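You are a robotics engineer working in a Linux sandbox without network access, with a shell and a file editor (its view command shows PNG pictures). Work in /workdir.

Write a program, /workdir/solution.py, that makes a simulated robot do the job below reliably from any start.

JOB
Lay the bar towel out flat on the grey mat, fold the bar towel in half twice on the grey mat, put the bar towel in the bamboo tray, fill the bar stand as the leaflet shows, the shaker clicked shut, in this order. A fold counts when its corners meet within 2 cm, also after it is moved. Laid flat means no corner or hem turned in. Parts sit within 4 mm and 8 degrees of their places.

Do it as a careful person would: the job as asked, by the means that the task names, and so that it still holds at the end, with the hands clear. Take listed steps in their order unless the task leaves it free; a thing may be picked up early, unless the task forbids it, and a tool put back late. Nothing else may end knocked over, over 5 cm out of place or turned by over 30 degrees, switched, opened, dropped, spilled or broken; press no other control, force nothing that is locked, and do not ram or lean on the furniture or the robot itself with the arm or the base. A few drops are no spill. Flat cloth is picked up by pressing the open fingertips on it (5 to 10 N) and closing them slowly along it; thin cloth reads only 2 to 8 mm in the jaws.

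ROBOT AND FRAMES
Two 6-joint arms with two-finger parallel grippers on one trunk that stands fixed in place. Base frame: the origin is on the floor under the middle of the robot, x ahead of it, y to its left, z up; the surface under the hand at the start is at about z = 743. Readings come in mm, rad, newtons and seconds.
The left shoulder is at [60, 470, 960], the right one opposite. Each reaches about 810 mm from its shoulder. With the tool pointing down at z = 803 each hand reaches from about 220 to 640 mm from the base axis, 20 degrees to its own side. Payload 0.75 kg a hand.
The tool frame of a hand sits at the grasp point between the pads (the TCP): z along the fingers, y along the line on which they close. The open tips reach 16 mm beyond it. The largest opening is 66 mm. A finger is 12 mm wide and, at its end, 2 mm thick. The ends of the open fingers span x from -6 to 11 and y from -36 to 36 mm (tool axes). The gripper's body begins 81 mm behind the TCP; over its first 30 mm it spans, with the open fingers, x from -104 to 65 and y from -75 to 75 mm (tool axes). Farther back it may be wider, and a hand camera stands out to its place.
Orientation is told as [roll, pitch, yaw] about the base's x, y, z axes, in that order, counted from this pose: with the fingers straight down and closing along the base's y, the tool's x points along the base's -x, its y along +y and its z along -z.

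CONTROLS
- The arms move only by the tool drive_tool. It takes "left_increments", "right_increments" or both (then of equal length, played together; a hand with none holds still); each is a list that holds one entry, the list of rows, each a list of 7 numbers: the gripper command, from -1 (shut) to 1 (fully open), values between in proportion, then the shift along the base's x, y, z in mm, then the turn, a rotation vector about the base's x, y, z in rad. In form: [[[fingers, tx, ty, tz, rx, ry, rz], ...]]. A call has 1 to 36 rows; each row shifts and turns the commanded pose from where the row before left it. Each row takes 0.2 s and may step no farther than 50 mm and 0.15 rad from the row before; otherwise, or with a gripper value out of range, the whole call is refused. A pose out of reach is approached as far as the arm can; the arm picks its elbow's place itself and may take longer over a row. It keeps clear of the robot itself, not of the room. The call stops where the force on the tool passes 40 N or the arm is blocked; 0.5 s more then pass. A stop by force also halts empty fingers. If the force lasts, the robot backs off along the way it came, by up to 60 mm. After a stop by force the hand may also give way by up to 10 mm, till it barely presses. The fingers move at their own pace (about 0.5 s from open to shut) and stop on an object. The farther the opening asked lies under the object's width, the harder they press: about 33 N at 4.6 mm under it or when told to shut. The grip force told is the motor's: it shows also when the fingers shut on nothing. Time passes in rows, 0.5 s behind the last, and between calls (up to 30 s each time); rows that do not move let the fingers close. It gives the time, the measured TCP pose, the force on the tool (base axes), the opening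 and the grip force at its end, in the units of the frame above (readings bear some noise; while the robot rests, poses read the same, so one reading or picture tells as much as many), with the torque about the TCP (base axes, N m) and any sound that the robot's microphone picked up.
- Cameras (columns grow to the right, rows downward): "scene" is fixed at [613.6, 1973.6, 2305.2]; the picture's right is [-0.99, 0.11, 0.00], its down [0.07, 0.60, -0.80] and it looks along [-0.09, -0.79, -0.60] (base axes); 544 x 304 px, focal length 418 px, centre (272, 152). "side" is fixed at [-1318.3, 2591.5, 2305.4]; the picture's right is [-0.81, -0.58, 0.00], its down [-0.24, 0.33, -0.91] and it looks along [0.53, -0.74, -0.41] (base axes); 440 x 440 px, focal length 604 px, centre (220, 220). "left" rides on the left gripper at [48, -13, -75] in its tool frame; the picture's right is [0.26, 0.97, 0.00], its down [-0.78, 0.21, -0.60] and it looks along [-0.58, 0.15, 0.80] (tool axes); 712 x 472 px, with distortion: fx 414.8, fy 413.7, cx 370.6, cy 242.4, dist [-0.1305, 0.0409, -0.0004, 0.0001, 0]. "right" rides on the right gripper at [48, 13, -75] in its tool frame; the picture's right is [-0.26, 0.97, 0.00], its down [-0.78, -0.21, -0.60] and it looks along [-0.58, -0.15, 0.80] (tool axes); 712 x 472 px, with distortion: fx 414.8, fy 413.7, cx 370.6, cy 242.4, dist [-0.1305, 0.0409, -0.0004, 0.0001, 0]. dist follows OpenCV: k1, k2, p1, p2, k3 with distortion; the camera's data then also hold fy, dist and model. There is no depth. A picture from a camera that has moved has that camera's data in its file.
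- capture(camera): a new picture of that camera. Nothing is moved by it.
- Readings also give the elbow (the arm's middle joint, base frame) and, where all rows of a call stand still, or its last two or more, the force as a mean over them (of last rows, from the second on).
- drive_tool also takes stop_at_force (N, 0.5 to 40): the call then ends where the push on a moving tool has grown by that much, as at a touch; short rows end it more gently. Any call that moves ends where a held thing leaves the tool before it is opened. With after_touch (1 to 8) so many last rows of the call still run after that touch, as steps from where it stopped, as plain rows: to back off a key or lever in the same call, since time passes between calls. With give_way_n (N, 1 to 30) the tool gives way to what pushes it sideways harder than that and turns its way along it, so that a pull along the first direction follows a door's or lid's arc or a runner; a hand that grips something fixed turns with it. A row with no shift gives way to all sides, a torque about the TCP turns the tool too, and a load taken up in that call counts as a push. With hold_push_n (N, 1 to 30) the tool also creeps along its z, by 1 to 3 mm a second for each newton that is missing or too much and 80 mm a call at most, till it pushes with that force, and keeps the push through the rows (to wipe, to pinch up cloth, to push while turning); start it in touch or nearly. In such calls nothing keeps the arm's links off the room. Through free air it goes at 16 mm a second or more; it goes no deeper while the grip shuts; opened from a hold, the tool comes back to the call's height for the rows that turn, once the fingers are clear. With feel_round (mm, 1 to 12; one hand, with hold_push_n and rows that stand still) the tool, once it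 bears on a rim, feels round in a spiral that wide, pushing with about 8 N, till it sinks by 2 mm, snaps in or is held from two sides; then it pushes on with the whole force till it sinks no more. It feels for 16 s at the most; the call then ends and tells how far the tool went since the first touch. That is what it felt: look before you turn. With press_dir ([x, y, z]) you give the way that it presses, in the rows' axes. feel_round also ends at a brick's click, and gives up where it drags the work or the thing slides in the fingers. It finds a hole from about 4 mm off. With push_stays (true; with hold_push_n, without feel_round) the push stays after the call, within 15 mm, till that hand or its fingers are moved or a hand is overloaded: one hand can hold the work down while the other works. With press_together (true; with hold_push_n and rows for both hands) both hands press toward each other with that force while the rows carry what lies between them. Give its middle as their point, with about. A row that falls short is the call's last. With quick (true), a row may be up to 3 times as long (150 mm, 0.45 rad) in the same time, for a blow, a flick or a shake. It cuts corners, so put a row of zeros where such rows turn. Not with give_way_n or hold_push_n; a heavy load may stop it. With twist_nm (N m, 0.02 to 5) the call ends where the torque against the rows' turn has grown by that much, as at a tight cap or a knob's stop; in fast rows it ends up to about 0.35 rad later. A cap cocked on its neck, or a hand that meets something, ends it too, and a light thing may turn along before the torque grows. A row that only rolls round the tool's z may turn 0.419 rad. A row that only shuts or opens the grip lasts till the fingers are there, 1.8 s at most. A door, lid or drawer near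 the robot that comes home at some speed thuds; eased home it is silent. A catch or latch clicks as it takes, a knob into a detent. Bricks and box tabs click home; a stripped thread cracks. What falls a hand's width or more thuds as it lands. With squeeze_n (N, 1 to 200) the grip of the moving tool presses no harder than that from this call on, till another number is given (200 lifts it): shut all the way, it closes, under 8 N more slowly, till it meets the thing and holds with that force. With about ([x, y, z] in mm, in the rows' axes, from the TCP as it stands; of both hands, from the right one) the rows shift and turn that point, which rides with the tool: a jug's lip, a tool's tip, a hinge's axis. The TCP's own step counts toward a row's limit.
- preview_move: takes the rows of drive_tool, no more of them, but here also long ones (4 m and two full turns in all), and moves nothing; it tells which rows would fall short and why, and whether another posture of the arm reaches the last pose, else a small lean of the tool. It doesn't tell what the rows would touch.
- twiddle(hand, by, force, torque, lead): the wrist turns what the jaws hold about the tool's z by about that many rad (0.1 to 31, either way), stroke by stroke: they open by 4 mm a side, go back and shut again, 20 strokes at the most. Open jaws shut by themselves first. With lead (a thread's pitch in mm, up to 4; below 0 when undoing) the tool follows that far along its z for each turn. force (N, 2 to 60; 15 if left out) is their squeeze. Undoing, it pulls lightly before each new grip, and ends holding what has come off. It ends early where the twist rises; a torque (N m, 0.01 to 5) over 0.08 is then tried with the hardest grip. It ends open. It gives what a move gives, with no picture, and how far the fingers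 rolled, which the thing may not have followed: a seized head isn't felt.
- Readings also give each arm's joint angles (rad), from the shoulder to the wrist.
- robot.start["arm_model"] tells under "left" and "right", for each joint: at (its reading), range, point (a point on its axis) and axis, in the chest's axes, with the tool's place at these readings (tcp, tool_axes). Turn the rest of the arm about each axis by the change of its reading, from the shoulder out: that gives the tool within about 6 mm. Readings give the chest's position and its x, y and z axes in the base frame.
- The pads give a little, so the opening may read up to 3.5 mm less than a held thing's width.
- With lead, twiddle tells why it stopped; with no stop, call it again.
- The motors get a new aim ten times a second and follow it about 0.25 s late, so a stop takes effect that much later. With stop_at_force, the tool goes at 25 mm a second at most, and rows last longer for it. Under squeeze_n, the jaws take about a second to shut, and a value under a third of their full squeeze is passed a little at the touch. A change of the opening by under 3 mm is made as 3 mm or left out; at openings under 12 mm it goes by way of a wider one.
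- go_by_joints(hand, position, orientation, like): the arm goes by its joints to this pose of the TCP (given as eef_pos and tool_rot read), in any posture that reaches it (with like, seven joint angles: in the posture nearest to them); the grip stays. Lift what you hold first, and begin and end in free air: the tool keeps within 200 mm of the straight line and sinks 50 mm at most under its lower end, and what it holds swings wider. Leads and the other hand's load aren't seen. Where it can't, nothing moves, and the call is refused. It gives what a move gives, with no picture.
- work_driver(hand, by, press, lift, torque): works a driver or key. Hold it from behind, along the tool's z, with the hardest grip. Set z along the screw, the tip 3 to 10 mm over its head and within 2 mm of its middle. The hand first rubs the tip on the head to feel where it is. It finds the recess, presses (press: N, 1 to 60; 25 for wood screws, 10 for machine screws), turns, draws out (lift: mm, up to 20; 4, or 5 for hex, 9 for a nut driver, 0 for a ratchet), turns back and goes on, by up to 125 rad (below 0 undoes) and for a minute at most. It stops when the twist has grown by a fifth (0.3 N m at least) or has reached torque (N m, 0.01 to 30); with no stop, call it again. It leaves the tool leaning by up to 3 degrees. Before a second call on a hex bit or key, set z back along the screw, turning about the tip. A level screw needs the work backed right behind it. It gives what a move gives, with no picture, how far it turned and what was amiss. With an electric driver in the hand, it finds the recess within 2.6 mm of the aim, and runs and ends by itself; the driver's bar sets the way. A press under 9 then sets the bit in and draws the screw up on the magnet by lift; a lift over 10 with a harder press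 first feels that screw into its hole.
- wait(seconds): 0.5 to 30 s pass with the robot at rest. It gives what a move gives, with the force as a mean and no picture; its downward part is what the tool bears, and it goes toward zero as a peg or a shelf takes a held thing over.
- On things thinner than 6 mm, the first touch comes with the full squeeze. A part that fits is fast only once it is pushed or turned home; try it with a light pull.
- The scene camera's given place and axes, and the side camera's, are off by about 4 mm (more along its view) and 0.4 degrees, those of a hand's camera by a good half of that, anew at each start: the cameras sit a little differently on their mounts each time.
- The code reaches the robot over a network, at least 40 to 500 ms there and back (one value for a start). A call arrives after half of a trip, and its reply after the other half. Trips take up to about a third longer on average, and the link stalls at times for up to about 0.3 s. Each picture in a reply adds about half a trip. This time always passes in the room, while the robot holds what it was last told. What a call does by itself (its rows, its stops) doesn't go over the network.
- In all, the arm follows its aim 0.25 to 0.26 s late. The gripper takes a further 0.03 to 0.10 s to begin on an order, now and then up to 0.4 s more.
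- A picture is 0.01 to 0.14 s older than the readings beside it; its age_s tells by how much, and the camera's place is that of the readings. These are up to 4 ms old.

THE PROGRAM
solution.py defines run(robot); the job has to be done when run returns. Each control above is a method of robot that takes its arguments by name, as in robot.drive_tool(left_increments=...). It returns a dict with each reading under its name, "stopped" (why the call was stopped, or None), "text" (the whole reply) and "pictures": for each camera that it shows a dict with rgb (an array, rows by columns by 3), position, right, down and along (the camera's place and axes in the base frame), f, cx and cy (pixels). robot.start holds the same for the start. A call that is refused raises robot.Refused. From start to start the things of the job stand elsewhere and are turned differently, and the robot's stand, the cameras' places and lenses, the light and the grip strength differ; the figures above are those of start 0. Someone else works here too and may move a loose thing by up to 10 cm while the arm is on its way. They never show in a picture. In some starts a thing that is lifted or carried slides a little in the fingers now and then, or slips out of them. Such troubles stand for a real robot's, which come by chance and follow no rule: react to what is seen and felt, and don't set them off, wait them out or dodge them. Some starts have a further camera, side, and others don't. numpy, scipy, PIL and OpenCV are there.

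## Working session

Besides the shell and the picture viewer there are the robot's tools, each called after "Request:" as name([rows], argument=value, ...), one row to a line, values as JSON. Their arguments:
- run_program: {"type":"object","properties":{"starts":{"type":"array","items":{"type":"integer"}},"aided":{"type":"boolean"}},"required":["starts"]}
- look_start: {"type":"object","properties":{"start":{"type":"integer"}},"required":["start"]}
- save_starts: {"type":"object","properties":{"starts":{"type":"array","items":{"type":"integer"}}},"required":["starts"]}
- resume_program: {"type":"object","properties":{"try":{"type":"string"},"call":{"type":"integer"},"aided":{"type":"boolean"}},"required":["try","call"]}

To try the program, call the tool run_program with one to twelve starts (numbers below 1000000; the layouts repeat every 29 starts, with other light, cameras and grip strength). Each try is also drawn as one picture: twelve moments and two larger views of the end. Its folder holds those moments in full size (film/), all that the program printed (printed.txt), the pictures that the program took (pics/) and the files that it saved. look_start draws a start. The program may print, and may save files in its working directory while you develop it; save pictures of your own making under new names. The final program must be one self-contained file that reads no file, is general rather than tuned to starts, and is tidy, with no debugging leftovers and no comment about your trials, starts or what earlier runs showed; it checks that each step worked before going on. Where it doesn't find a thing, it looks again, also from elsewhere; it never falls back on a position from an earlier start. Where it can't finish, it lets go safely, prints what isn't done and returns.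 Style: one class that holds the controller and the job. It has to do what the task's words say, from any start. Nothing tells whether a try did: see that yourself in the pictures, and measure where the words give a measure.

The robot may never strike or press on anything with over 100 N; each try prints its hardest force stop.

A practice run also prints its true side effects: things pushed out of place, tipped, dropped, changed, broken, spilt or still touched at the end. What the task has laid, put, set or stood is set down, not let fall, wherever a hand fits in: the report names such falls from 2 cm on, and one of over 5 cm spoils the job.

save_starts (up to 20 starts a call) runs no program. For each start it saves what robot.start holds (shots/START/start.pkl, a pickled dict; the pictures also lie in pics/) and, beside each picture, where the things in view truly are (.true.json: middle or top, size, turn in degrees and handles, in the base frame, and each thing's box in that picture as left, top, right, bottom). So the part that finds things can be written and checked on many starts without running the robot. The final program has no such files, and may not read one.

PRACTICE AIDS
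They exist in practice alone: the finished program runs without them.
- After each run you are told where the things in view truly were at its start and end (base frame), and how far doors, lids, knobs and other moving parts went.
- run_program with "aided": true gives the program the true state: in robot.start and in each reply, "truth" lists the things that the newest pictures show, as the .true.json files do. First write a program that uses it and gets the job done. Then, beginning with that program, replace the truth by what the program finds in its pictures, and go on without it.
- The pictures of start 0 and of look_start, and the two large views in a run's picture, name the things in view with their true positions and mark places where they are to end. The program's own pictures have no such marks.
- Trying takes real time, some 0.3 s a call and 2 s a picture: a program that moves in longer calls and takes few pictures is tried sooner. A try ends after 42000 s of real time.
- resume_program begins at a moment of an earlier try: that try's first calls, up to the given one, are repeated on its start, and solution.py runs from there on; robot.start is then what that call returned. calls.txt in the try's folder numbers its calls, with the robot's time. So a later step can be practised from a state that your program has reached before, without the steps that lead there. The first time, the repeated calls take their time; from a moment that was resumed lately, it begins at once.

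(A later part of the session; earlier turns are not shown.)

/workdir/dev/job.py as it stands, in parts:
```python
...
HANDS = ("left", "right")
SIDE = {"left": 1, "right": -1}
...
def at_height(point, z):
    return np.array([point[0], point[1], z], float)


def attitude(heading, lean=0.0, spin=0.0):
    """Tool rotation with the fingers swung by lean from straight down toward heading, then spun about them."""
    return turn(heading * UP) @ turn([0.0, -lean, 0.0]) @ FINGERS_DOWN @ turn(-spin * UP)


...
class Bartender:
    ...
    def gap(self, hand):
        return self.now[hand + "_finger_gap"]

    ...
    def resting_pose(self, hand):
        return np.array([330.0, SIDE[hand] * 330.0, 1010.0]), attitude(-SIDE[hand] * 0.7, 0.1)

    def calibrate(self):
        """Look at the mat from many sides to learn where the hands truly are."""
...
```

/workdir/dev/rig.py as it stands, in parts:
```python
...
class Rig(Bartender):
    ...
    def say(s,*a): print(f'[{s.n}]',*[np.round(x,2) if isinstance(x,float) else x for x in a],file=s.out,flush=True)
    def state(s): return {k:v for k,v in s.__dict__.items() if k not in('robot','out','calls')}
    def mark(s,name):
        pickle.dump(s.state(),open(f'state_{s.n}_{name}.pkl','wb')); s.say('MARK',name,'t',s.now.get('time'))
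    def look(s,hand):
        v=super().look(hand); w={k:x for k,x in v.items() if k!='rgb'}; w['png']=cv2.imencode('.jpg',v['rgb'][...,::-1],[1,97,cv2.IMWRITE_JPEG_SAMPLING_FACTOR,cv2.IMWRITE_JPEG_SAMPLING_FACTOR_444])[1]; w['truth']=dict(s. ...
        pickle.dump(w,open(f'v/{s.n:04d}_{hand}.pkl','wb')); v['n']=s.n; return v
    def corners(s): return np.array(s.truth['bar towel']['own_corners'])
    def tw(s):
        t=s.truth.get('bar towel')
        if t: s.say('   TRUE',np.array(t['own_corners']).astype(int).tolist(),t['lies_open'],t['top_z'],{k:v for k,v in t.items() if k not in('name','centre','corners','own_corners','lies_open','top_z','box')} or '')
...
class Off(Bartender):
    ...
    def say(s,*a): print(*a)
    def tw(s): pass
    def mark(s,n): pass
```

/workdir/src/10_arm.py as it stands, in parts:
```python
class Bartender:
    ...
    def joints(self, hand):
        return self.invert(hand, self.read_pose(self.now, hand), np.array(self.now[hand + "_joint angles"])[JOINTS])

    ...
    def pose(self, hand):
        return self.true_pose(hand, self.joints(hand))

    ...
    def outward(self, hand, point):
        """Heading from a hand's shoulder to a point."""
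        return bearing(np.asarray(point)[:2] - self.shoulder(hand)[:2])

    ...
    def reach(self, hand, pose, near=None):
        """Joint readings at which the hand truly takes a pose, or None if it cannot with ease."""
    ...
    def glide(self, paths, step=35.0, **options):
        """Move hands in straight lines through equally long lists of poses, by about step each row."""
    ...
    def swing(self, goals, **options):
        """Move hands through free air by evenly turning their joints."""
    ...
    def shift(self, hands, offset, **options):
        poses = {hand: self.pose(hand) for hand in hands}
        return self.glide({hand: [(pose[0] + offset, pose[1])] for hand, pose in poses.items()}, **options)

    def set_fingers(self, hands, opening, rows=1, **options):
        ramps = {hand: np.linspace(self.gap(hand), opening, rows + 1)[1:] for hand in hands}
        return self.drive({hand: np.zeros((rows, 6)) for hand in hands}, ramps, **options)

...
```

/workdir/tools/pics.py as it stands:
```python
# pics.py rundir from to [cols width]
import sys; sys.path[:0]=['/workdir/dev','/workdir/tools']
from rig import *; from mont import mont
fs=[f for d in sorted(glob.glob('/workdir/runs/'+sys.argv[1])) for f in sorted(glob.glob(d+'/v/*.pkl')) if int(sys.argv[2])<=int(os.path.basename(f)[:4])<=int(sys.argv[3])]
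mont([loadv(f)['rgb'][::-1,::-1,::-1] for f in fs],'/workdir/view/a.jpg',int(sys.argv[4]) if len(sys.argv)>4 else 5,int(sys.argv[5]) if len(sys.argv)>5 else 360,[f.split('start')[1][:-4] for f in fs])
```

```bash
cd /workdir && cat src/00_head.py src/05_funcs.py; ls runs; cat tools/mont.py; cat runs/007_start5/out.txt; tail -30 runs/007_start5/moves.txt
```

```text
"""Fold the bar towel into its tray, then fill the bar stand as the leaflet shows.

Lengths are in mm and angles in rad. A pose is a pair (position, rotation matrix) in the base frame.
"""
import cv2
import numpy as np
from scipy import ndimage
from scipy.optimize import least_squares
from scipy.spatial.transform import Rotation

HANDS = ("left", "right")
SIDE = {"left": 1, "right": -1}
OTHER = {"left": "right", "right": "left"}
UP = np.array([0.0, 0.0, 1.0])
FINGERS_DOWN = np.diag([-1.0, 1.0, -1.0])

JOINTS = [0, 1, 3, 4, 5, 6]
JOINT_PLAY = np.array([2.5, 14.5, 5.5, 2.0, 4.5, 2.5]) * 1e-3
JOINT_SAG = np.array([0.0, 4.0, 4.0, 0.0, 0.0, 0.0]) * 1e-3
# Expected size of an arm's errors: joint zeros, bending per N m of its own weight, shift of its foot.
ARM_ERROR = np.r_[np.radians([1, 1, 1, 3, 3, 3]), np.radians([0.01, 0.1, 0.2, 0.3, 0.6, 0.3]), 6, 3, 2]

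FULL_OPENING = 66.0
TIP = np.array([3.5, 0.0, 15.7])
# Straight edges of a finger in the tool frame; y counts outward from the pad.
FINGER_EDGES = np.array([[[7.0, 0.0, 15.65], [0.0, 0.0, 15.69]],
                         [[-2.91, 0.32, 12.0], [-12.57, 2.97, -15.0]],
                         [[8.78, 3.97, 12.0], [13.31, 13.18, -10.0]]])

TABLE_Z = 740.0
MAT_Z = 743.0
MAT_HALF = np.array([170.0, 220.0])


class Trouble(Exception):
    """A step of the job cannot be carried out."""


def norm(v):
    return np.linalg.norm(v, axis=-1)


def unit(v):
    v = np.asarray(v, float)
    return v / np.maximum(np.linalg.norm(v, axis=-1, keepdims=True), 1e-12)


def turn(vector):
    return Rotation.from_rotvec(vector).as_matrix()


def turn_vector(matrix):
    return Rotation.from_matrix(matrix).as_rotvec()


def wrap(angle):
    return (angle + np.pi) % (2 * np.pi) - np.pi


def bearing(v):
    return np.arctan2(v[1], v[0])


def compass(angle):
    return np.stack([np.cos(angle), np.sin(angle), np.zeros_like(angle)], axis=-1)


def at_height(point, z):
    return np.array([point[0], point[1], z], float)


def attitude(heading, lean=0.0, spin=0.0):
    """Tool rotation with the fingers swung by lean from straight down toward heading, then spun about them."""
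    return turn(heading * UP) @ turn([0.0, -lean, 0.0]) @ FINGERS_DOWN @ turn(-spin * UP)


def sample(image, pixels):
    """Interpolated values of a one-channel image at (column, row) places of any shape."""
    return ndimage.map_coordinates(image, [pixels[..., 1], pixels[..., 0]], order=1, mode="nearest")


def soften(residuals, scale):
    """Residuals under a Cauchy loss, so that outliers weigh little in a least-squares fit."""
    return np.sign(residuals) * scale * np.sqrt(np.log1p((residuals / scale) ** 2))


def lens_rays(view, pixels):
    """Rays through pixels, in the camera's axes."""
    pixels = np.asarray(pixels, float).reshape(-1, 1, 2)
    if not len(pixels):
        return np.zeros((0, 3))
    matrix = np.array([[view["f"], 0, view["cx"]], [0, view["fy"], view["cy"]], [0, 0, 1]])
    flat = cv2.undistortPointsIter(pixels, matrix, np.asarray(view["dist"]), None, None, (3, 20, 1e-6))
    return np.c_[flat.reshape(-1, 2), np.ones(len(pixels))]


def rays(view, pixels):
    return unit(lens_rays(view, pixels) @ view["axes"].T)


def on_level(view, pixels, z):
    """Where the rays through pixels meet the level plane at height z."""
    ray = rays(view, pixels)
    return view["eye"] + ray * ((z - view["eye"][2]) / np.minimum(ray[:, 2], -1e-3))[:, None]


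def project(view, points):
    """Pixels of points; those behind the camera or far beside its view land well outside the picture."""
    local = (np.asarray(points, float) - view["eye"]) @ view["axes"]
    flat = np.clip(local[..., :2] / np.maximum(local[..., 2:], 1e-3), -3, 3)
    x, y = flat[..., 0], flat[..., 1]
    k1, k2, p1, p2, k3 = view["dist"]
    r2 = x * x + y * y
    radial = 1 + r2 * (k1 + r2 * (k2 + r2 * k3))
    u = x * radial + 2 * p1 * x * y + p2 * (r2 + 2 * x * x)
    v = y * radial + p1 * (r2 + 2 * y * y) + 2 * p2 * x * y
    return np.stack([view["f"] * u + view["cx"], view["fy"] * v + view["cy"]], axis=-1)


def in_picture(view, pixels, margin=4):
    size = np.array(view["rgb"].shape[1::-1])
    return ((pixels >= margin) & (pixels < size - margin)).all(axis=-1)


def meet(origins, directions):
    """The point nearest to several rays, and its largest distance from them."""
    across = np.eye(3) - np.einsum("ni,nj->nij", directions, directions)
    point = np.linalg.lstsq(across.sum(0), np.einsum("nij,nj->i", across, origins), rcond=None)[0]
    return point, norm(np.einsum("nij,nj->ni", across, point - np.asarray(origins))).max()


def disc(radius):
    return cv2.getStructuringElement(cv2.MORPH_ELLIPSE, (2 * radius + 1, 2 * radius + 1))


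def grow(mask, radius):
    """Dilate a mask, or erode it for a negative radius."""
    change = cv2.dilate if radius > 0 else cv2.erode
    return change(mask.astype(np.uint8), disc(abs(radius))) > 0
002_start0
003_start0
003_start12
003_start4
003_start7
004_start16
005_start0
005_start4
005_start7
006_start12
006_start16
006_start5
007_start12
007_start16
007_start5
import sys,cv2,numpy as np
def mont(files,out,cols=3,w=None,labels=None):
    ims=[cv2.imread(f) if isinstance(f,str) else f for f in files]
    W=w or max(i.shape[1] for i in ims)
    ims=[cv2.resize(i,(W,int(i.shape[0]*W/i.shape[1])),interpolation=cv2.INTER_AREA if W<i.shape[1] else cv2.INTER_CUBIC) for i in ims]
    H=max(i.shape[0] for i in ims)
    rows=(len(ims)+cols-1)//cols
    M=np.zeros((rows*H,cols*W,3),np.uint8)
    for k,i in enumerate(ims):
        i=i.copy()
        lab=labels[k] if labels else (files[k][-28:] if isinstance(files[k],str) else str(k))
        cv2.putText(i,lab,(4,14),0,0.45,(0,255,255),1)
        M[(k//cols)*H:(k//cols)*H+i.shape[0],(k%cols)*W:(k%cols+1)*W]=i
    cv2.imwrite(out,M)
if __name__=='__main__':
    mont(sys.argv[4:],sys.argv[1],int(sys.argv[2]),int(sys.argv[3]))
[54] MARK cal t 69.5
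[60]    TRUE [[493, -1, 994], [488, -29, 1160], [404, 8, 1199], [451, -54, 1146]] 0.11 1281.0 
[66] gap 1.5 [ 495.6   -2.5 1014.4] [ 0.8  0.5  1.7  0.  -0.5 -0. ]
[66]    TRUE [[501, -4, 996], [492, -27, 1163], [405, 8, 1199], [450, -55, 1146]] 0.11 1281.0 
[71]    TRUE [[427, 36, 1231], [403, -22, 1064], [369, 7, 905], [388, 101, 1008]] 0.15 1295.0 
[71] MARK hang t 95.6
[71] [ 0.9  0.2  1.1  0.   0.8 -0. ] [ 0.9 -0.4  2.7  0.1 -0.6 -0. ]
[73]    TRUE [[429, 40, 1237], [377, -28, 1073], [371, 35, 890], [450, 66, 993]] 0.13 1291.0 
[75]    TRUE [[428, 37, 1235], [475, -44, 1065], [431, -11, 882], [415, 79, 984]] 0.12 1285.0 
23 drive_tool {} t 28.6 real 1 ('l', 5, [295.3, -2.2, 914.6], [-3.4, 6.6, -0.4], 66.0)  
25 drive_tool {} t 31.1 real 1 ('l', 8, [385.9, 29.1, 831.2], [3.7, -4.6, -1.3], 66.0)  
27 drive_tool {} t 33.3 real 1 ('l', 6, [334.9, 129.6, 997.7], [2.7, -3.7, 0.0], 66.0)  
29 drive_tool {} t 35.7 real 1 ('l', 6, [329.3, 331.9, 1010.1], [4.8, -2.2, 0.8], 66.0)  
30 drive_tool {} t 37.1 real 1 ('r', 3, [304.3, -267.3, 941.4], [0.7, 1.2, 2.6], 66.0)  
32 drive_tool {} t 39.5 real 1 ('r', 7, [315.4, -451.2, 964.4], [3.9, -0.4, 0.2], 66.0)  
34 drive_tool {} t 41.2 real 1 ('r', 4, [443.3, -421.7, 942.0], [-4.3, 0.4, -1.4], 66.0)  
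36 drive_tool {} t 43.1 real 1 ('r', 5, [554.1, -419.6, 965.3], [-6.3, -0.9, -1.9], 66.0)  
38 drive_tool {} t 44.8 real 1 ('r', 4, [546.8, -291.7, 943.6], [-6.4, -1.8, -1.1], 66.0)  
40 drive_tool {} t 47.2 real 1 ('r', 7, [445.8, -287.7, 1029.7], [6.5, 3.3, 2.7], 66.0)  
42 drive_tool {} t 50.5 real 2 ('r', 12, [464.4, -150.7, 946.6], [-4.3, -5.0, -1.4], 66.0)  
44 drive_tool {} t 53.8 real 2 ('r', 12, [406.5, -167.9, 928.4], [4.9, 2.9, -0.6], 66.0)  
46 drive_tool {} t 57.1 real 2 ('r', 12, [321.4, -122.6, 1004.7], [-3.0, -5.1, -1.6], 66.0)  
48 drive_tool {} t 59.1 real 1 ('r', 5, [297.9, -37.1, 915.4], [0.0, -0.2, 1.7], 66.0)  
50 drive_tool {} t 61.6 real 1 ('r', 8, [385.8, -68.9, 832.3], [1.1, 1.1, 1.9], 66.0)  
52 drive_tool {} t 64.0 real 1 ('r', 7, [334.6, -172.0, 999.9], [3.9, 4.6, 1.2], 66.0)  
54 drive_tool {} t 69.5 real 3 ('l', 4, [326.2, 332.3, 1011.4], [-3.3, 0.8, -2.1], 66.0) ('r', 4, [330.7, -325.2, 1013.0], [4.6, 2.3, 1.1], 66.0)  
55 drive_tool {} t 72.9 real 2 ('l', 13, [310.1, 157.3, 1018.9], [3.0, -3.1, -0.8], 66.0)  
56 drive_tool {} t 75.5 real 2 ('r', 9, [648.5, -413.6, 887.2], [-6.6, -0.3, 0.4], 66.0)  
57 drive_tool {} t 76.8 real 2 ('r', 3, [653.4, -414.7, 787.4], [1.2, 0.5, 1.4], 66.0)  
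58 drive_tool {} t 79.4 real 11 ('r', 1, [653.1, -416.6, 784.2], [-3.3, -0.2, 0.7], 3.6)  
59 drive_tool {} t 83.9 real 21 ('r', 19, [425.3, -27.4, 1240.7], [-3.9, -4.6, -5.5], 3.3)  
61 drive_tool {} t 85.6 real 8 ('l', 4, [439.9, 78.7, 1014.2], [-2.6, 2.4, 0.9], 66.0)  
63 drive_tool {} t 87.2 real 7 ('l', 3, [505.3, 10.8, 1011.5], [-3.0, 5.2, 0.1], 66.0)  
65 drive_tool {} t 88.8 real 8 ('l', 1, [506.6, 9.0, 1011.4], [-1.0, 2.6, 0.8], 1.5)  
67 drive_tool {} t 90.6 real 6 ('r', 1, [424.4, -25.9, 1241.6], [-0.7, -1.5, 0.0], 66.0)  
68 drive_tool {} t 92.6 real 6 ('r', 7, [301.5, -179.1, 1186.1], [0.8, 2.6, 2.6], 66.0)  
70 drive_tool {} t 95.6 real 7 ('l', 10, [432.2, 34.5, 1245.5], [-0.9, -0.1, -3.1], 1.5) ('r', 10, [273.5, -189.8, 1019.9], [1.5, 0.0, 1.9], 66.0)  
72 drive_tool {} t 97.3 real 5 ('l', 4, [430.5, 39.8, 1255.4], [-5.2, 2.9, -4.7], 1.5)  
74 drive_tool {} t 99.6 real 7 ('l', 7, [435.1, 39.8, 1245.9], [-3.2, 6.0, -3.9], 1.5)  
```

View /workdir/start0/pics/000_scene.png

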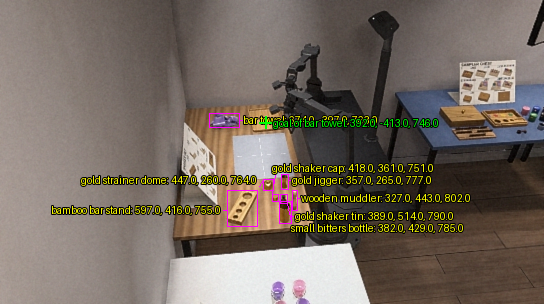

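View /workdir/view/a.jpg

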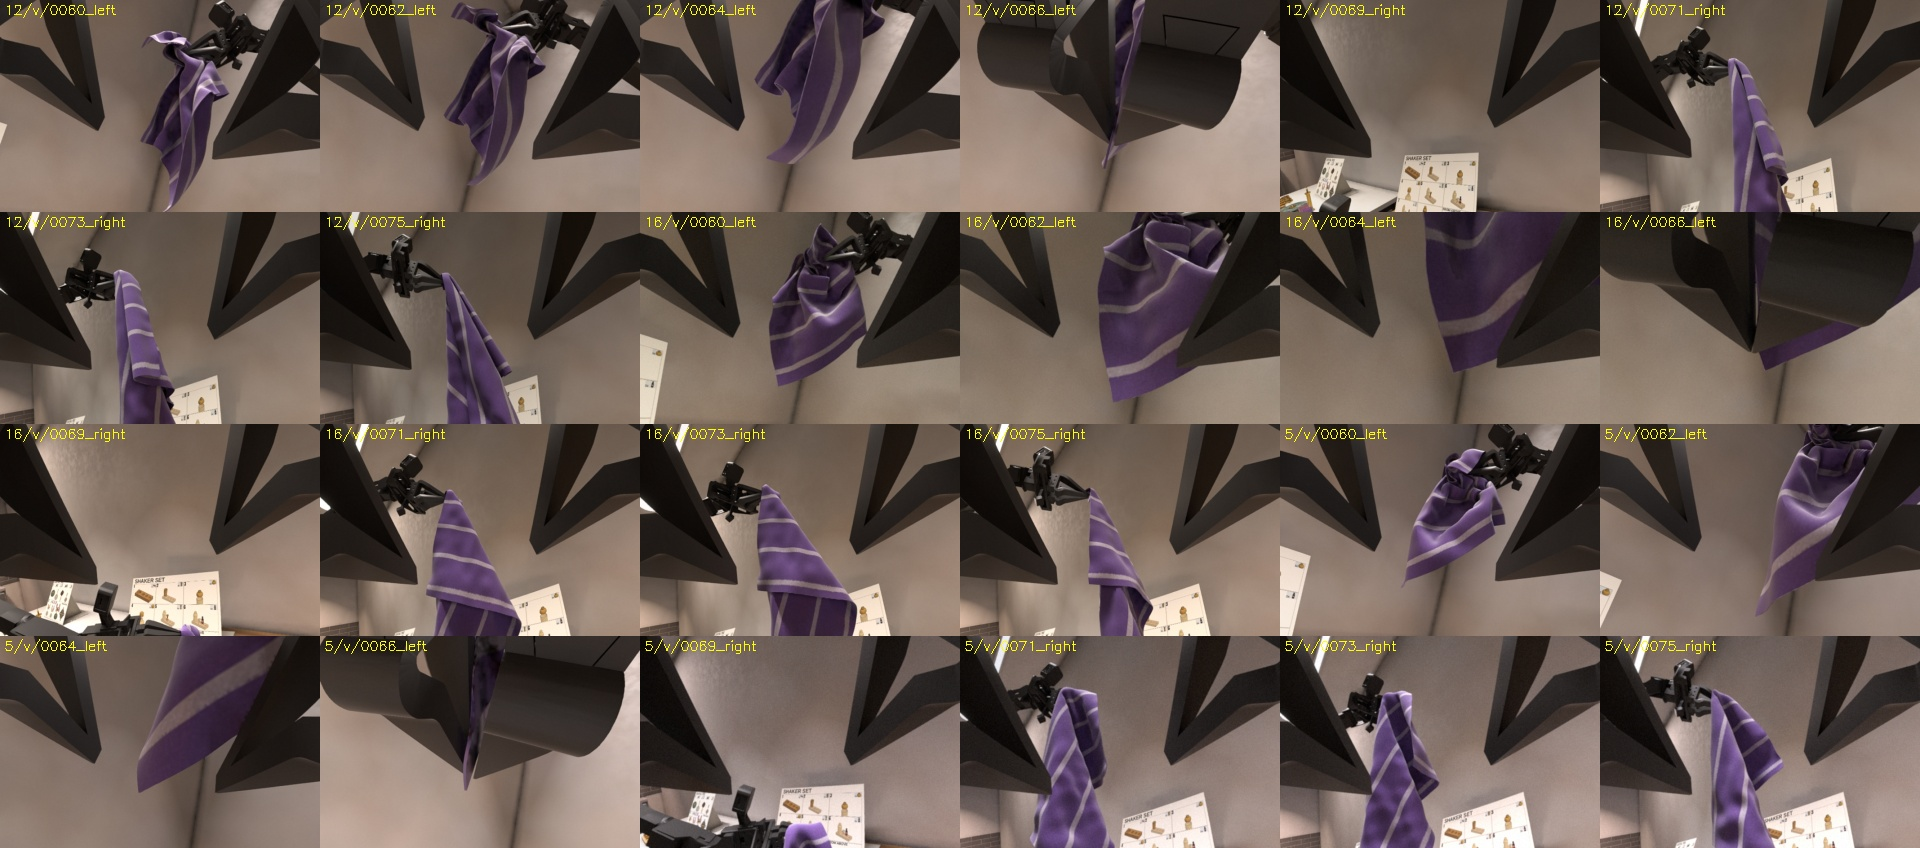

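```bash
cd /workdir
cat > dev/ex.py <<'E'
from rig import *
def go(main,state=None):
    def run(robot):
        b=Rig(robot,state(robot) if callable(state) else state)
        try: main(b)
        except Exception: b.say(traceback.format_exc()[-700:])
    return run
def st(run,name):
    def f(robot):
        s=int(re.search(r'start(\d+)',os.getcwd()).group(1))
        return sorted(glob.glob(f'/workdir/runs/{run}_start{s}/state_*_{name}.pkl'))[-1]
    return f
def overview(b,hands=HANDS):
    vs=[]
    for h in hands:
        R=attitude(-SIDE[h]*1.2,0.0)
        p=b.mat+[-70,SIDE[h]*230,250]
        while b.reach(h,(p,R)) is None: p=p+[-5,SIDE[h]*10,-3]
        b.swing({h:(p,R)})
    return [b.look(h) for h in hands]
def air(b,h,c,lean=1.5):
    R=attitude(b.outward(h,c),lean)
    b.swing({h:(c-R[:,2]*90,R)}); b.look(h)
    b.glide({h:[(c,R)]}); b.look(h); b.set_fingers([h],0); b.say('gap',b.gap(h),b.pose(h)[0],b.joints(h)); b.tw()
E
cat > solution.py <<'E'
import sys; sys.path.insert(0,'/workdir/dev')
from ex import *
def main(b):
    b.calibrate()
    b.swing({h:b.resting_pose(h) for h in HANDS}); b.mark('cal')
    b.off=b.mat-np.array(b.truth['grey mat']['top'] if 'top' in b.truth.get('grey mat',{}) else b.mat); b.say('off',b.off,list(b.truth))
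    b.swing({'left':(np.array([300,150,1020.]),attitude(-.95,1.3))})
    c=np.array(b.truth['bar towel']['centre']); R=attitude(b.outward('right',c),0.35)
    b.swing({'right':(at_height(c-[60,0,0],930),attitude(b.outward('right',c),0.0))}); b.look('right')
    b.swing({'right':(at_height(c,880),R)}); b.look('right'); b.glide({'right':[(at_height(c,778),R)]}); b.set_fingers(['right'],0)
    H=np.array([430,-30,1240.])
    b.glide({'right':[(at_height(c-[40,0,0],1100),attitude(0.2,0.8)),(H,attitude(b.outward('right',H),1.05))]},step=45)
    b.look('left'); b.tw()
    cs=b.corners()+b.off; i=cs[:,2].argmin(); air(b,'left',cs[i]+[0,0,18])
    b.set_fingers(['right'],66); 
    b.swing({'right':(np.array([300,-180,1180.]),attitude(.88,1.0))})
    H=np.array([430,30,1290.]); hd=b.outward('left',H)
    b.swing({'left':(H,attitude(hd,1.15)),'right':(np.array([270,-185,930.]),attitude(.93,1.3))}); b.look('right'); b.tw(); b.mark('hang')
    cs=b.corners()+b.off; i=cs[:,2].argmin(); air(b,'right',cs[i]+[0,0,18],1.4)
    def both(x,half,z,hd,lean): return {h:(np.array([x,b.mat[1]+SIDE[h]*half,z]),attitude(b.outward(h,[x,b.mat[1]+SIDE[h]*half]) if hd is None else -SIDE[h]*hd,lean)) for h in HANDS}
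    def path(*ps): return {h:[p[h] for p in ps] for h in HANDS}
    x=b.mat[0]
    b.swing(both(x-60,150,1080,None,0.7)); b.look('left'); b.look('right'); b.tw()
    b.glide(path(both(x-130,180,1000,1.5,0.3))); b.look('left'); b.look('right'); b.tw(); b.mark('W'); b.robot.capture(camera='scene')
    b.glide(path(both(x-110,180,955,1.5,0.3),both(x+60,180,790,1.5,0.3),both(x+110,180,770,1.5,0.3)),step=25); b.look('left'); b.tw()
    b.set_fingers(HANDS,40); b.shift(HANDS,[0,0,80]); b.opening={h:66 for h in HANDS}
    overview(b); b.tw(); b.mark('laid')
run=go(main)
E
grep -o '"name": "[^"]*"' shots/0/pics/*.true.json | sort | uniq | head -30; python3 - <<'E'
import json,glob
for t in json.load(open(glob.glob('/workdir/shots/0/pics/*scene.true.json')[0])): print(t)
E
```

```text
shots/0/pics/000_left.true.json:"name": "bamboo bar stand"
shots/0/pics/000_left.true.json:"name": "bar towel"
shots/0/pics/000_left.true.json:"name": "gold jigger"
shots/0/pics/000_left.true.json:"name": "gold shaker cap"
shots/0/pics/000_left.true.json:"name": "gold shaker tin"
shots/0/pics/000_left.true.json:"name": "gold strainer dome"
shots/0/pics/000_left.true.json:"name": "grey mat"
shots/0/pics/000_left.true.json:"name": "small bitters bottle"
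shots/0/pics/000_left.true.json:"name": "towel tray"
shots/0/pics/000_left.true.json:"name": "wooden muddler"
shots/0/pics/000_right.true.json:"name": "bamboo bar stand"
shots/0/pics/000_right.true.json:"name": "bar towel"
shots/0/pics/000_right.true.json:"name": "gold jigger"
shots/0/pics/000_right.true.json:"name": "gold shaker cap"
shots/0/pics/000_right.true.json:"name": "gold shaker tin"
shots/0/pics/000_right.true.json:"name": "gold strainer dome"
shots/0/pics/000_right.true.json:"name": "grey mat"
shots/0/pics/000_right.true.json:"name": "small bitters bottle"
shots/0/pics/000_right.true.json:"name": "towel tray"
shots/0/pics/000_right.true.json:"name": "wooden muddler"
shots/0/pics/000_scene.true.json:"name": "bamboo bar stand"
shots/0/pics/000_scene.true.json:"name": "bar towel"
shots/0/pics/000_scene.true.json:"name": "gold jigger"
shots/0/pics/000_scene.true.json:"name": "gold shaker cap"
shots/0/pics/000_scene.true.json:"name": "gold shaker tin"
shots/0/pics/000_scene.true.json:"name": "gold strainer dome"
shots/0/pics/000_scene.true.json:"name": "grey mat"
shots/0/pics/000_scene.true.json:"name": "small bitters bottle"
shots/0/pics/000_scene.true.json:"name": "towel tray"
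shots/0/pics/000_scene.true.json:"name": "wooden muddler"
time_s
things
```

```bash
cd /workdir && python3 - <<'E'
import json,glob
for t in json.load(open(glob.glob('/workdir/shots/0/pics/*scene.true.json')[0]))['things']: print(t)
E
```

```text
{'name': 'bar towel', 'centre': [674.0, -397.0, 763.0], 'corners': [[745.0, -347.0, 758.0], [578.0, -377.0, 754.0], [612.0, -490.0, 741.0], [776.0, -385.0, 743.0]], 'top_z': 810.0, 'own_corners': [[721.0, -451.0, 752.0], [776.0, -385.0, 743.0], [745.0, -347.0, 758.0], [612.0, -490.0, 741.0]], 'lies_open': 0.19, 'box': [209, 113, 239, 127]}
{'name': 'grey mat', 'top': [456.0, -30.0, 743.0], 'size': [440.0, 340.0], 'yaw': -90.0}
{'name': 'towel tray', 'top': [392.0, -413.0, 746.0], 'size': [253.0, 203.0], 'yaw': -86.0}
{'name': 'bamboo bar stand', 'centre': [597.0, 416.0, 755.0], 'size': [220.0, 80.0, 30.0], 'yaw': 65.0, 'tilt': 0, 'foot_top_z': [740.0, 770.0], 'box': [227, 190, 257, 226]}
{'name': 'gold shaker tin', 'centre': [389.0, 514.0, 790.0], 'size': [58.0, 58.0, 100.0], 'yaw': -4.0, 'tilt': 0, 'foot_top_z': [740.0, 840.0], 'box': [279, 201, 291, 223]}
{'name': 'gold jigger', 'centre': [357.0, 265.0, 777.0], 'size': [36.0, 34.0, 74.0], 'yaw': -46.0, 'tilt': 0, 'foot_top_z': [740.0, 814.0], 'box': [281, 174, 288, 189]}
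{'name': 'small bitters bottle', 'centre': [382.0, 429.0, 785.0], 'size': [31.0, 31.0, 90.0], 'yaw': 95.0, 'tilt': 0, 'foot_top_z': [740.0, 830.0], 'box': [280, 194, 287, 203]}
{'name': 'wooden muddler', 'centre': [327.0, 443.0, 802.0], 'size': [26.0, 26.0, 125.0], 'yaw': -121.0, 'tilt': 0, 'foot_top_z': [740.0, 865.0], 'box': [292, 190, 297, 210]}
{'name': 'gold strainer dome', 'centre': [447.0, 260.0, 764.0], 'size': [58.0, 58.0, 49.0], 'yaw': -162.0, 'tilt': 0, 'foot_top_z': [740.0, 789.0], 'box': [263, 179, 273, 190]}
{'name': 'gold shaker cap', 'centre': [418.0, 361.0, 751.0], 'size': [34.0, 34.0, 23.0], 'yaw': 12.0, 'tilt': 0, 'foot_top_z': [740.0, 763.0], 'box': [272, 194, 278, 201]}
```

Request:
run_program(starts=[0,4,5,7,12,16], aided=true)

```text
start 0: the program ran to its end; ended at 162 s after 92 calls; force stops 2, the hardest at 59 N; side effects: none; picture: runs/008_start0/film.png
truly, at the start (base frame, mm): bar towel middle [674.0, -397.0, 763.0], its own corners [[721.0, -451.0, 752.0], [776.0, -385.0, 743.0], [745.0, -347.0, 758.0], [612.0, -490.0, 741.0]], 19% lying open; grey mat top [456.0, -30.0, 743.0], turned -90.0 degrees; towel tray top [392.0, -413.0, 746.0], turned -86.0 degrees; bamboo bar stand middle [597.0, 416.0, 755.0], turned 65.0 degrees; gold shaker tin middle [389.0, 514.0, 790.0], turned -4.0 degrees; gold jigger middle [357.0, 265.0, 777.0], turned -46.0 degrees; small bitters bottle middle [382.0, 429.0, 785.0], turned 95.0 degrees; wooden muddler middle [327.0, 443.0, 802.0], turned -121.0 degrees; gold strainer dome middle [447.0, 260.0, 764.0], turned -162.0 degrees; gold shaker cap middle [418.0, 361.0, 751.0], turned 12.0 degrees
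truly, at the end (base frame, mm): bar towel middle [455.0, -23.0, 758.0], its own corners [[546.0, 108.0, 746.0], [584.0, -86.0, 746.0], [386.0, -28.0, 776.0], [475.0, -49.0, 744.0]], 29% lying open; grey mat top [456.0, -30.0, 743.0], turned -90.0 degrees; towel tray top [392.0, -413.0, 746.0], turned -86.0 degrees; bamboo bar stand middle [597.0, 416.0, 755.0], turned 65.0 degrees; gold shaker tin middle [389.0, 514.0, 790.0], turned -4.0 degrees; gold jigger middle [357.0, 265.0, 777.0], turned -46.0 degrees; small bitters bottle middle [382.0, 429.0, 785.0], turned 95.0 degrees; wooden muddler middle [327.0, 443.0, 802.0], turned -121.0 degrees; gold strainer dome middle [447.0, 260.0, 764.0], turned -162.0 degrees; gold shaker cap middle [418.0, 361.0, 751.0], turned 12.0 degrees; bamboo tray middle [392.0, -413.0, 751.0], turned -86.0 degrees

start 4: the program ran to its end; ended at 118 s after 92 calls; force stops 0; side effects: none; picture: runs/008_start4/film.png
truly, at the start (base frame, mm): bar towel middle [574.0, -377.0, 762.0], its own corners [[602.0, -438.0, 741.0], [679.0, -386.0, 752.0], [619.0, -339.0, 783.0], [503.0, -465.0, 741.0]], 20% lying open; grey mat top [406.0, 20.0, 743.0], turned -90.0 degrees; towel tray top [351.0, -410.0, 746.0], turned -87.0 degrees; bamboo bar stand middle [532.0, 439.0, 755.0], turned -79.0 degrees; gold shaker tin middle [321.0, 516.0, 790.0], turned 97.0 degrees; gold jigger middle [304.0, 293.0, 777.0], turned -1.0 degrees; small bitters bottle middle [261.0, 349.0, 785.0], turned -117.0 degrees; wooden muddler middle [323.0, 364.0, 802.0], turned -93.0 degrees; gold strainer dome middle [423.0, 384.0, 764.0], turned 87.0 degrees; gold shaker cap middle [534.0, 273.0, 751.0], turned 31.0 degrees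; bamboo tray middle [351.0, -410.0, 751.0], turned -87.0 degrees
truly, at the end (base frame, mm): bar towel middle [425.0, 15.0, 752.0], its own corners [[497.0, 207.0, 745.0], [304.0, 117.0, 744.0], [517.0, -176.0, 744.0], [332.0, -102.0, 752.0]], 46% lying open; grey mat top [406.0, 20.0, 743.0], turned -90.0 degrees; towel tray top [351.0, -410.0, 746.0], turned -87.0 degrees; bamboo bar stand middle [532.0, 439.0, 755.0], turned -79.0 degrees; gold shaker tin middle [321.0, 516.0, 790.0], turned 97.0 degrees; gold jigger middle [304.0, 293.0, 777.0], turned -1.0 degrees; small bitters bottle middle [261.0, 349.0, 785.0], turned -117.0 degrees; wooden muddler middle [323.0, 364.0, 802.0], turned -93.0 degrees; gold strainer dome middle [423.0, 384.0, 764.0], turned 87.0 degrees; gold shaker cap middle [534.0, 273.0, 751.0], turned 31.0 degrees; bamboo tray middle [351.0, -410.0, 751.0], turned -87.0 degrees; leaflet middle [745.0, 244.0, 873.0], turned -83.0 degrees

start 5: the program ran to its end; ended at 119 s after 92 calls; force stops 2, the hardest at 62 N; side effects: none; picture: runs/008_start5/film.png
truly, at the start (base frame, mm): bar towel middle [648.0, -414.0, 763.0], its own corners [[668.0, -487.0, 741.0], [753.0, -436.0, 752.0], [682.0, -336.0, 747.0], [584.0, -461.0, 741.0]], 17% lying open; grey mat top [456.0, -30.0, 743.0], turned -90.0 degrees; towel tray top [393.0, -449.0, 746.0], turned -91.0 degrees; bamboo bar stand middle [605.0, 335.0, 755.0], turned 99.0 degrees; gold shaker tin middle [467.0, 451.0, 790.0], turned -12.0 degrees; gold jigger middle [337.0, 256.0, 777.0], turned -60.0 degrees; small bitters bottle middle [395.0, 447.0, 785.0], turned 121.0 degrees; wooden muddler middle [410.0, 381.0, 802.0], turned -84.0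 degrees; gold strainer dome middle [499.0, 337.0, 764.0], turned -81.0 degrees; gold shaker cap middle [308.0, 390.0, 751.0], turned 180.0 degrees; bamboo tray middle [393.0, -449.0, 751.0], turned -91.0 degrees
truly, at the end (base frame, mm): bar towel middle [438.0, -164.0, 759.0], its own corners [[434.0, -29.0, 744.0], [489.0, -112.0, 745.0], [484.0, -236.0, 744.0], [440.0, -309.0, 743.0]], 34% lying open; grey mat top [456.0, -30.0, 743.0], turned -90.0 degrees; towel tray top [393.0, -449.0, 746.0], turned -91.0 degrees; bamboo bar stand middle [605.0, 335.0, 755.0], turned 99.0 degrees; gold shaker tin middle [467.0, 451.0, 790.0], turned -12.0 degrees; gold jigger middle [337.0, 256.0, 777.0], turned -60.0 degrees; small bitters bottle middle [395.0, 447.0, 785.0], turned 121.0 degrees; wooden muddler middle [410.0, 381.0, 802.0], turned -84.0 degrees; gold strainer dome middle [499.0, 337.0, 764.0], turned -81.0 degrees; gold shaker cap middle [308.0, 390.0, 751.0], turned 180.0 degrees; bamboo tray middle [393.0, -449.0, 751.0], turned -91.0 degrees

start 7: the program ran to its end; ended at 108 s after 92 calls; force stops 0; side effects: none; picture: runs/008_start7/film.png
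truly, at the start (base frame, mm): bar towel middle [628.0, -363.0, 759.0], its own corners [[649.0, -423.0, 741.0], [735.0, -376.0, 762.0], [731.0, -336.0, 753.0], [536.0, -448.0, 741.0]], 22% lying open; grey mat top [406.0, -30.0, 743.0], turned -90.0 degrees; towel tray top [331.0, -431.0, 746.0], turned -87.0 degrees; bamboo bar stand middle [560.0, 375.0, 755.0], turned -62.0 degrees; gold shaker tin middle [309.0, 459.0, 790.0], turned 8.0 degrees; gold jigger middle [305.0, 235.0, 777.0], turned 109.0 degrees; small bitters bottle middle [520.0, 221.0, 785.0], turned 57.0 degrees; wooden muddler middle [285.0, 357.0, 802.0], turned -82.0 degrees; gold strainer dome middle [362.0, 344.0, 764.0], turned -34.0 degrees; gold shaker cap middle [275.0, 307.0, 751.0], turned -90.0 degrees; bamboo tray middle [331.0, -431.0, 751.0], turned -87.0 degrees
truly, at the end (base frame, mm): bar towel middle [345.0, 76.0, 761.0], its own corners [[429.0, -71.0, 747.0], [405.0, 83.0, 745.0], [365.0, 68.0, 744.0], [325.0, 57.0, 744.0]], 24% lying open; grey mat top [406.0, -30.0, 743.0], turned -90.0 degrees; towel tray top [331.0, -431.0, 746.0], turned -87.0 degrees; bamboo bar stand middle [560.0, 375.0, 755.0], turned -62.0 degrees; gold shaker tin middle [309.0, 459.0, 790.0], turned 8.0 degrees; gold jigger middle [305.0, 235.0, 777.0], turned 109.0 degrees; small bitters bottle middle [520.0, 221.0, 785.0], turned 57.0 degrees; wooden muddler middle [285.0, 357.0, 802.0], turned -82.0 degrees; gold strainer dome middle [362.0, 344.0, 764.0], turned -34.0 degrees; bamboo tray middle [331.0, -431.0, 751.0], turned -87.0 degrees

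start 12: the program ran to its end; ended at 115 s after 92 calls; force stops 0; side effects: none; picture: runs/008_start12/film.png
truly, at the start (base frame, mm): bar towel middle [618.0, -342.0, 762.0], its own corners [[626.0, -412.0, 741.0], [721.0, -370.0, 745.0], [711.0, -289.0, 757.0], [519.0, -365.0, 741.0]], 18% lying open; grey mat top [406.0, 20.0, 743.0], turned -90.0 degrees; towel tray top [343.0, -411.0, 746.0], turned -89.0 degrees; bamboo bar stand middle [589.0, 363.0, 755.0], turned -87.0 degrees; gold shaker tin middle [474.0, 308.0, 790.0], turned -176.0 degrees; gold jigger middle [275.0, 578.0, 777.0], turned 95.0 degrees; small bitters bottle middle [359.0, 334.0, 785.0], turned 52.0 degrees; wooden muddler middle [289.0, 446.0, 802.0], turned -124.0 degrees; gold strainer dome middle [389.0, 466.0, 764.0], turned 32.0 degrees; gold shaker cap middle [304.0, 512.0, 751.0], turned -111.0 degrees
truly, at the end (base frame, mm): bar towel middle [430.0, 20.0, 755.0], its own corners [[534.0, 200.0, 744.0], [322.0, 79.0, 744.0], [528.0, -175.0, 747.0], [314.0, -35.0, 747.0]], 44% lying open; grey mat top [406.0, 20.0, 743.0], turned -90.0 degrees; towel tray top [343.0, -411.0, 746.0], turned -89.0 degrees; bamboo bar stand middle [589.0, 363.0, 755.0], turned -87.0 degrees; gold shaker tin middle [477.0, 308.0, 790.0], turned -168.0 degrees; gold jigger middle [275.0, 578.0, 777.0], turned 95.0 degrees; small bitters bottle middle [359.0, 334.0, 785.0], turned 52.0 degrees; wooden muddler middle [289.0, 446.0, 802.0], turned -124.0 degrees; gold strainer dome middle [389.0, 466.0, 764.0], turned 32.0 degrees; gold shaker cap middle [304.0, 512.0, 751.0], turned -111.0 degrees; bamboo tray middle [343.0, -411.0, 751.0], turned -89.0 degrees

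start 16: the program ran to its end; ended at 110 s after 92 calls; force stops 2, the hardest at 50 N; side effects: none; picture: runs/008_start16/film.png
truly, at the start (base frame, mm): bar towel middle [637.0, -445.0, 764.0], its own corners [[690.0, -508.0, 741.0], [737.0, -447.0, 741.0], [686.0, -374.0, 741.0], [603.0, -541.0, 741.0]], 20% lying open; grey mat top [456.0, -30.0, 743.0], turned -90.0 degrees; towel tray top [396.0, -410.0, 746.0], turned -88.0 degrees; bamboo bar stand middle [570.0, 348.0, 755.0], turned -85.0 degrees; gold shaker tin middle [422.0, 498.0, 790.0], turned 27.0 degrees; gold jigger middle [288.0, 229.0, 777.0], turned 23.0 degrees; small bitters bottle middle [410.0, 276.0, 785.0], turned -48.0 degrees; wooden muddler middle [383.0, 361.0, 802.0], turned -112.0 degrees; gold strainer dome middle [305.0, 320.0, 764.0], turned -143.0 degrees; gold shaker cap middle [438.0, 417.0, 751.0], turned 154.0 degrees; bamboo tray middle [396.0, -410.0, 751.0], turned -88.0 degrees
truly, at the end (base frame, mm): bar towel middle [469.0, -44.0, 758.0], its own corners [[574.0, -22.0, 769.0], [568.0, 10.0, 750.0], [378.0, -64.0, 786.0], [488.0, -119.0, 744.0]], 28% lying open; grey mat top [456.0, -30.0, 743.0], turned -90.0 degrees; towel tray top [396.0, -410.0, 746.0], turned -88.0 degrees; bamboo bar stand middle [570.0, 348.0, 755.0], turned -85.0 degrees; gold shaker tin middle [422.0, 498.0, 790.0], turned 27.0 degrees; gold jigger middle [288.0, 229.0, 777.0], turned 23.0 degrees; small bitters bottle middle [410.0, 276.0, 785.0], turned -48.0 degrees; wooden muddler middle [383.0, 361.0, 802.0], turned -112.0 degrees; gold strainer dome middle [305.0, 320.0, 764.0], turned -143.0 degrees; gold shaker cap middle [438.0, 417.0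, 751.0], turned 154.0 degrees; bamboo tray middle [396.0, -410.0, 751.0], turned -88.0 degrees; leaflet middle [795.0, 263.0, 873.0], turned -83.0 degrees
```

```bash
cd /workdir; for s in 0 5 7 16; do echo == $s; cut -c1-150 runs/008_start$s/out.txt | grep -v off; grep -i -E "stop|force|short|left the|block" runs/008_start$s/moves.txt | cut -c1-300; done; python3 tools/pics.py '008_start*' 78 92 7 280
```

```text
== 0
[54] MARK cal t 93.8
[63]    TRUE [[479, 24, 991], [491, -8, 1162], [411, 30, 1231], [451, -19, 1101]] 0.1 1280.0 
[68] gap 0.0 [ 480.1   22.3 1011.3] [ 0.8  0.4  1.8  0.  -0.6 -0. ]
[68]    TRUE [[489, 8, 993], [493, -7, 1163], [411, 30, 1230], [451, -19, 1101]] 0.1 1280.0 
[72]    TRUE [[546, 108, 746], [584, -86, 746], [386, -28, 776], [475, -49, 744]] 0.29 795.0 
[72] MARK hang t 128.5
[77] gap 0.0 [422.6 -95.  794.9] [ 0.8  0.8  2.1  0.  -1.2  0.1]
[77]    TRUE [[546, 108, 746], [584, -86, 746], [386, -28, 776], [475, -49, 744]] 0.29 795.0 
[80]    TRUE [[546, 108, 746], [584, -86, 746], [386, -28, 776], [475, -49, 744]] 0.29 795.0 
[83]    TRUE [[546, 108, 746], [584, -86, 746], [386, -28, 776], [475, -49, 744]] 0.29 795.0 
[83] MARK W t 144.5
[86]    TRUE [[546, 108, 746], [584, -86, 746], [386, -28, 776], [475, -49, 744]] 0.29 795.0 
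[92]    TRUE [[546, 108, 746], [584, -86, 746], [386, -28, 776], [475, -49, 744]] 0.29 795.0 
[92] MARK laid t 160.2
73 drive_tool {} t 131.9 real 2 ('r', 7, [402.5, -114.2, 795.8], [-1.6, -3.1, 4.9], 66.0) stopped in row 7 (right hand): the force on the tool passed its limit at 59 N (the readings are from after the stop); the commanded pose is now the measured one 
75 drive_tool {} t 134.2 real 1 ('r', 3, [422.4, -95.5, 796.8], [4.2, 4.8, 0.7], 66.0) stopped in row 3 (right hand): the force on the tool passed its limit at 40 N (the readings are from after the stop); the commanded pose is now the measured one 
== 5
[54] MARK cal t 68.3
[63]    TRUE [[486, 41, 1004], [466, -39, 1155], [402, 11, 1208], [453, -58, 1154]] 0.14 1281.0 
[68] gap 0.0 [ 485.8   37.3 1025.3] [ 0.8  0.4  1.8  0.  -0.5 -0. ]
[68]    TRUE [[498, 27, 1005], [466, -40, 1155], [403, 11, 1208], [454, -59, 1154]] 0.13 1281.0 
[72]    TRUE [[451, -28, 744], [524, -57, 744], [479, -65, 744], [336, -88, 751]] 0.22 804.0 
[72] MARK hang t 95.2
[77] gap 1.5 [401.4 -80.1 795.3] [ 0.8  0.8  2.1  0.  -1.3  0. ]
[77]    TRUE [[451, -28, 744], [526, -56, 744], [479, -65, 744], [336, -88, 751]] 0.22 805.0 
[80]    TRUE [[449, -30, 744], [489, -112, 744], [345, -223, 1000], [351, -206, 909]] 0.21 1068.0 
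[83]    TRUE [[439, -28, 744], [489, -112, 745], [291, -282, 937], [281, -255, 831]] 0.27 988.0 
[83] MARK W t 107.1
[86]    TRUE [[434, -29, 744], [489, -112, 745], [485, -235, 745], [441, -309, 742]] 0.33 802.0 
[92]    TRUE [[434, -29, 744], [489, -112, 745], [484, -236, 744], [440, -309, 743]] 0.34 798.0 
[92] MARK laid t 118.3
73 drive_tool {} t 97.8 real 1 ('r', 7, [392.3, -107.0, 799.0], [-2.1, -3.3, 8.8], 66.0) stopped in row 7 (right hand): the force on the tool passed its limit at 62 N (the readings are from after the stop); the commanded pose is now the measured one 
75 drive_tool {} t 99.2 real 1 ('r', 3, [408.9, -89.1, 800.5], [3.8, 4.3, 0.4], 66.0) stopped in row 3 (right hand): the force on the tool passed its limit at 40 N (the readings are from after the stop); the commanded pose is now the measured one 
== 7
[54] MARK cal t 62.1
[63]    TRUE [[367, -56, 972], [460, 7, 1042], [453, 35, 1197], [457, -42, 1097]] 0.11 1276.0 
[68] gap 1.3 [366.9 -56.8 991.3] [ 1.1  0.4  1.8  0.  -0.7  0.1]
[68]    TRUE [[380, -87, 973], [460, -8, 1038], [453, 35, 1197], [462, -46, 1098]] 0.12 1276.0 
[72]    TRUE [[440, 25, 1260], [496, 6, 1018], [364, 72, 851], [416, -34, 951]] 0.12 1286.0 
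[72] MARK hang t 88.5
[77] gap 0.0 [361.4  76.5 871.4] [ 1.   0.7  1.7  0.  -0.7  0. ]
[77]    TRUE [[440, 26, 1262], [499, -32, 1024], [429, 89, 848], [396, -16, 954]] 0.11 1289.0 
[80]    TRUE [[349, 124, 1053], [405, 60, 804], [365, 68, 744], [326, 56, 744]] 0.12 1073.0 
[83]    TRUE [[429, -71, 747], [406, 82, 745], [365, 68, 744], [325, 57, 744]] 0.24 808.0 
[83] MARK W t 97.1
[86]    TRUE [[429, -71, 747], [405, 83, 745], [365, 68, 744], [325, 57, 744]] 0.24 808.0 
[92]    TRUE [[429, -71, 747], [405, 83, 745], [365, 68, 744], [325, 57, 744]] 0.24 808.0 
[92] MARK laid t 107.7
81 drive_tool {} t 97.1 real 4 ('l', 7, [317.1, 126.5, 1055.2], [-0.9, -0.6, 1.5], 0.0) ('r', 7, [320.3, -195.4, 1045.4], [0.4, 1.1, 1.5], 0.0) stopped in row 3 (left hand): the held thing left the tool; the commanded pose is now the measured one 
== 16
[54] MARK cal t 62.3
[63]    TRUE [[469, 18, 1001], [501, -16, 1170], [445, 34, 1199], [461, -17, 1148]] 0.12 1292.0 
[68] gap 0.0 [ 466.5   20.2 1022. ] [ 0.9  0.4  1.8 -0.  -0.6  0. ]
[68]    TRUE [[488, -5, 1003], [504, -17, 1172], [445, 35, 1199], [463, -21, 1149]] 0.11 1292.0 
[72]    TRUE [[574, -22, 769], [568, 10, 750], [378, -64, 786], [488, -119, 744]] 0.28 794.0 
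[72] MARK hang t 87.5
[77] gap 0.0 [ 436.  -155.7  793.8] [ 0.7  0.8  2.2 -0.  -1.3  0. ]
[77]    TRUE [[574, -22, 769], [568, 10, 750], [378, -64, 786], [488, -119, 744]] 0.28 794.0 
[80]    TRUE [[574, -22, 769], [568, 10, 750], [378, -64, 786], [488, -119, 744]] 0.28 794.0 
[83]    TRUE [[574, -22, 769], [568, 10, 750], [378, -64, 786], [488, -119, 744]] 0.28 794.0 
[83] MARK W t 98.9
[86]    TRUE [[574, -22, 769], [568, 10, 750], [378, -64, 786], [488, -119, 744]] 0.28 794.0 
[92]    TRUE [[574, -22, 769], [568, 10, 750], [378, -64, 786], [488, -119, 744]] 0.28 794.0 
[92] MARK laid t 109.3
73 drive_tool {} t 90.3 real 2 ('r', 7, [414.5, -178.4, 795.1], [-1.4, -0.8, 4.7], 65.6) stopped in row 7 (right hand): the force on the tool passed its limit at 48 N (the readings are from after the stop); the commanded pose is now the measured one 
75 drive_tool {} t 91.6 real 3 ('r', 3, [441.8, -159.0, 795.0], [-0.9, -0.5, 4.9], 65.6) stopped in row 3 (right hand): the force on the tool passed its limit at 50 N (the readings are from after the stop); the commanded pose is now the measured one 
```

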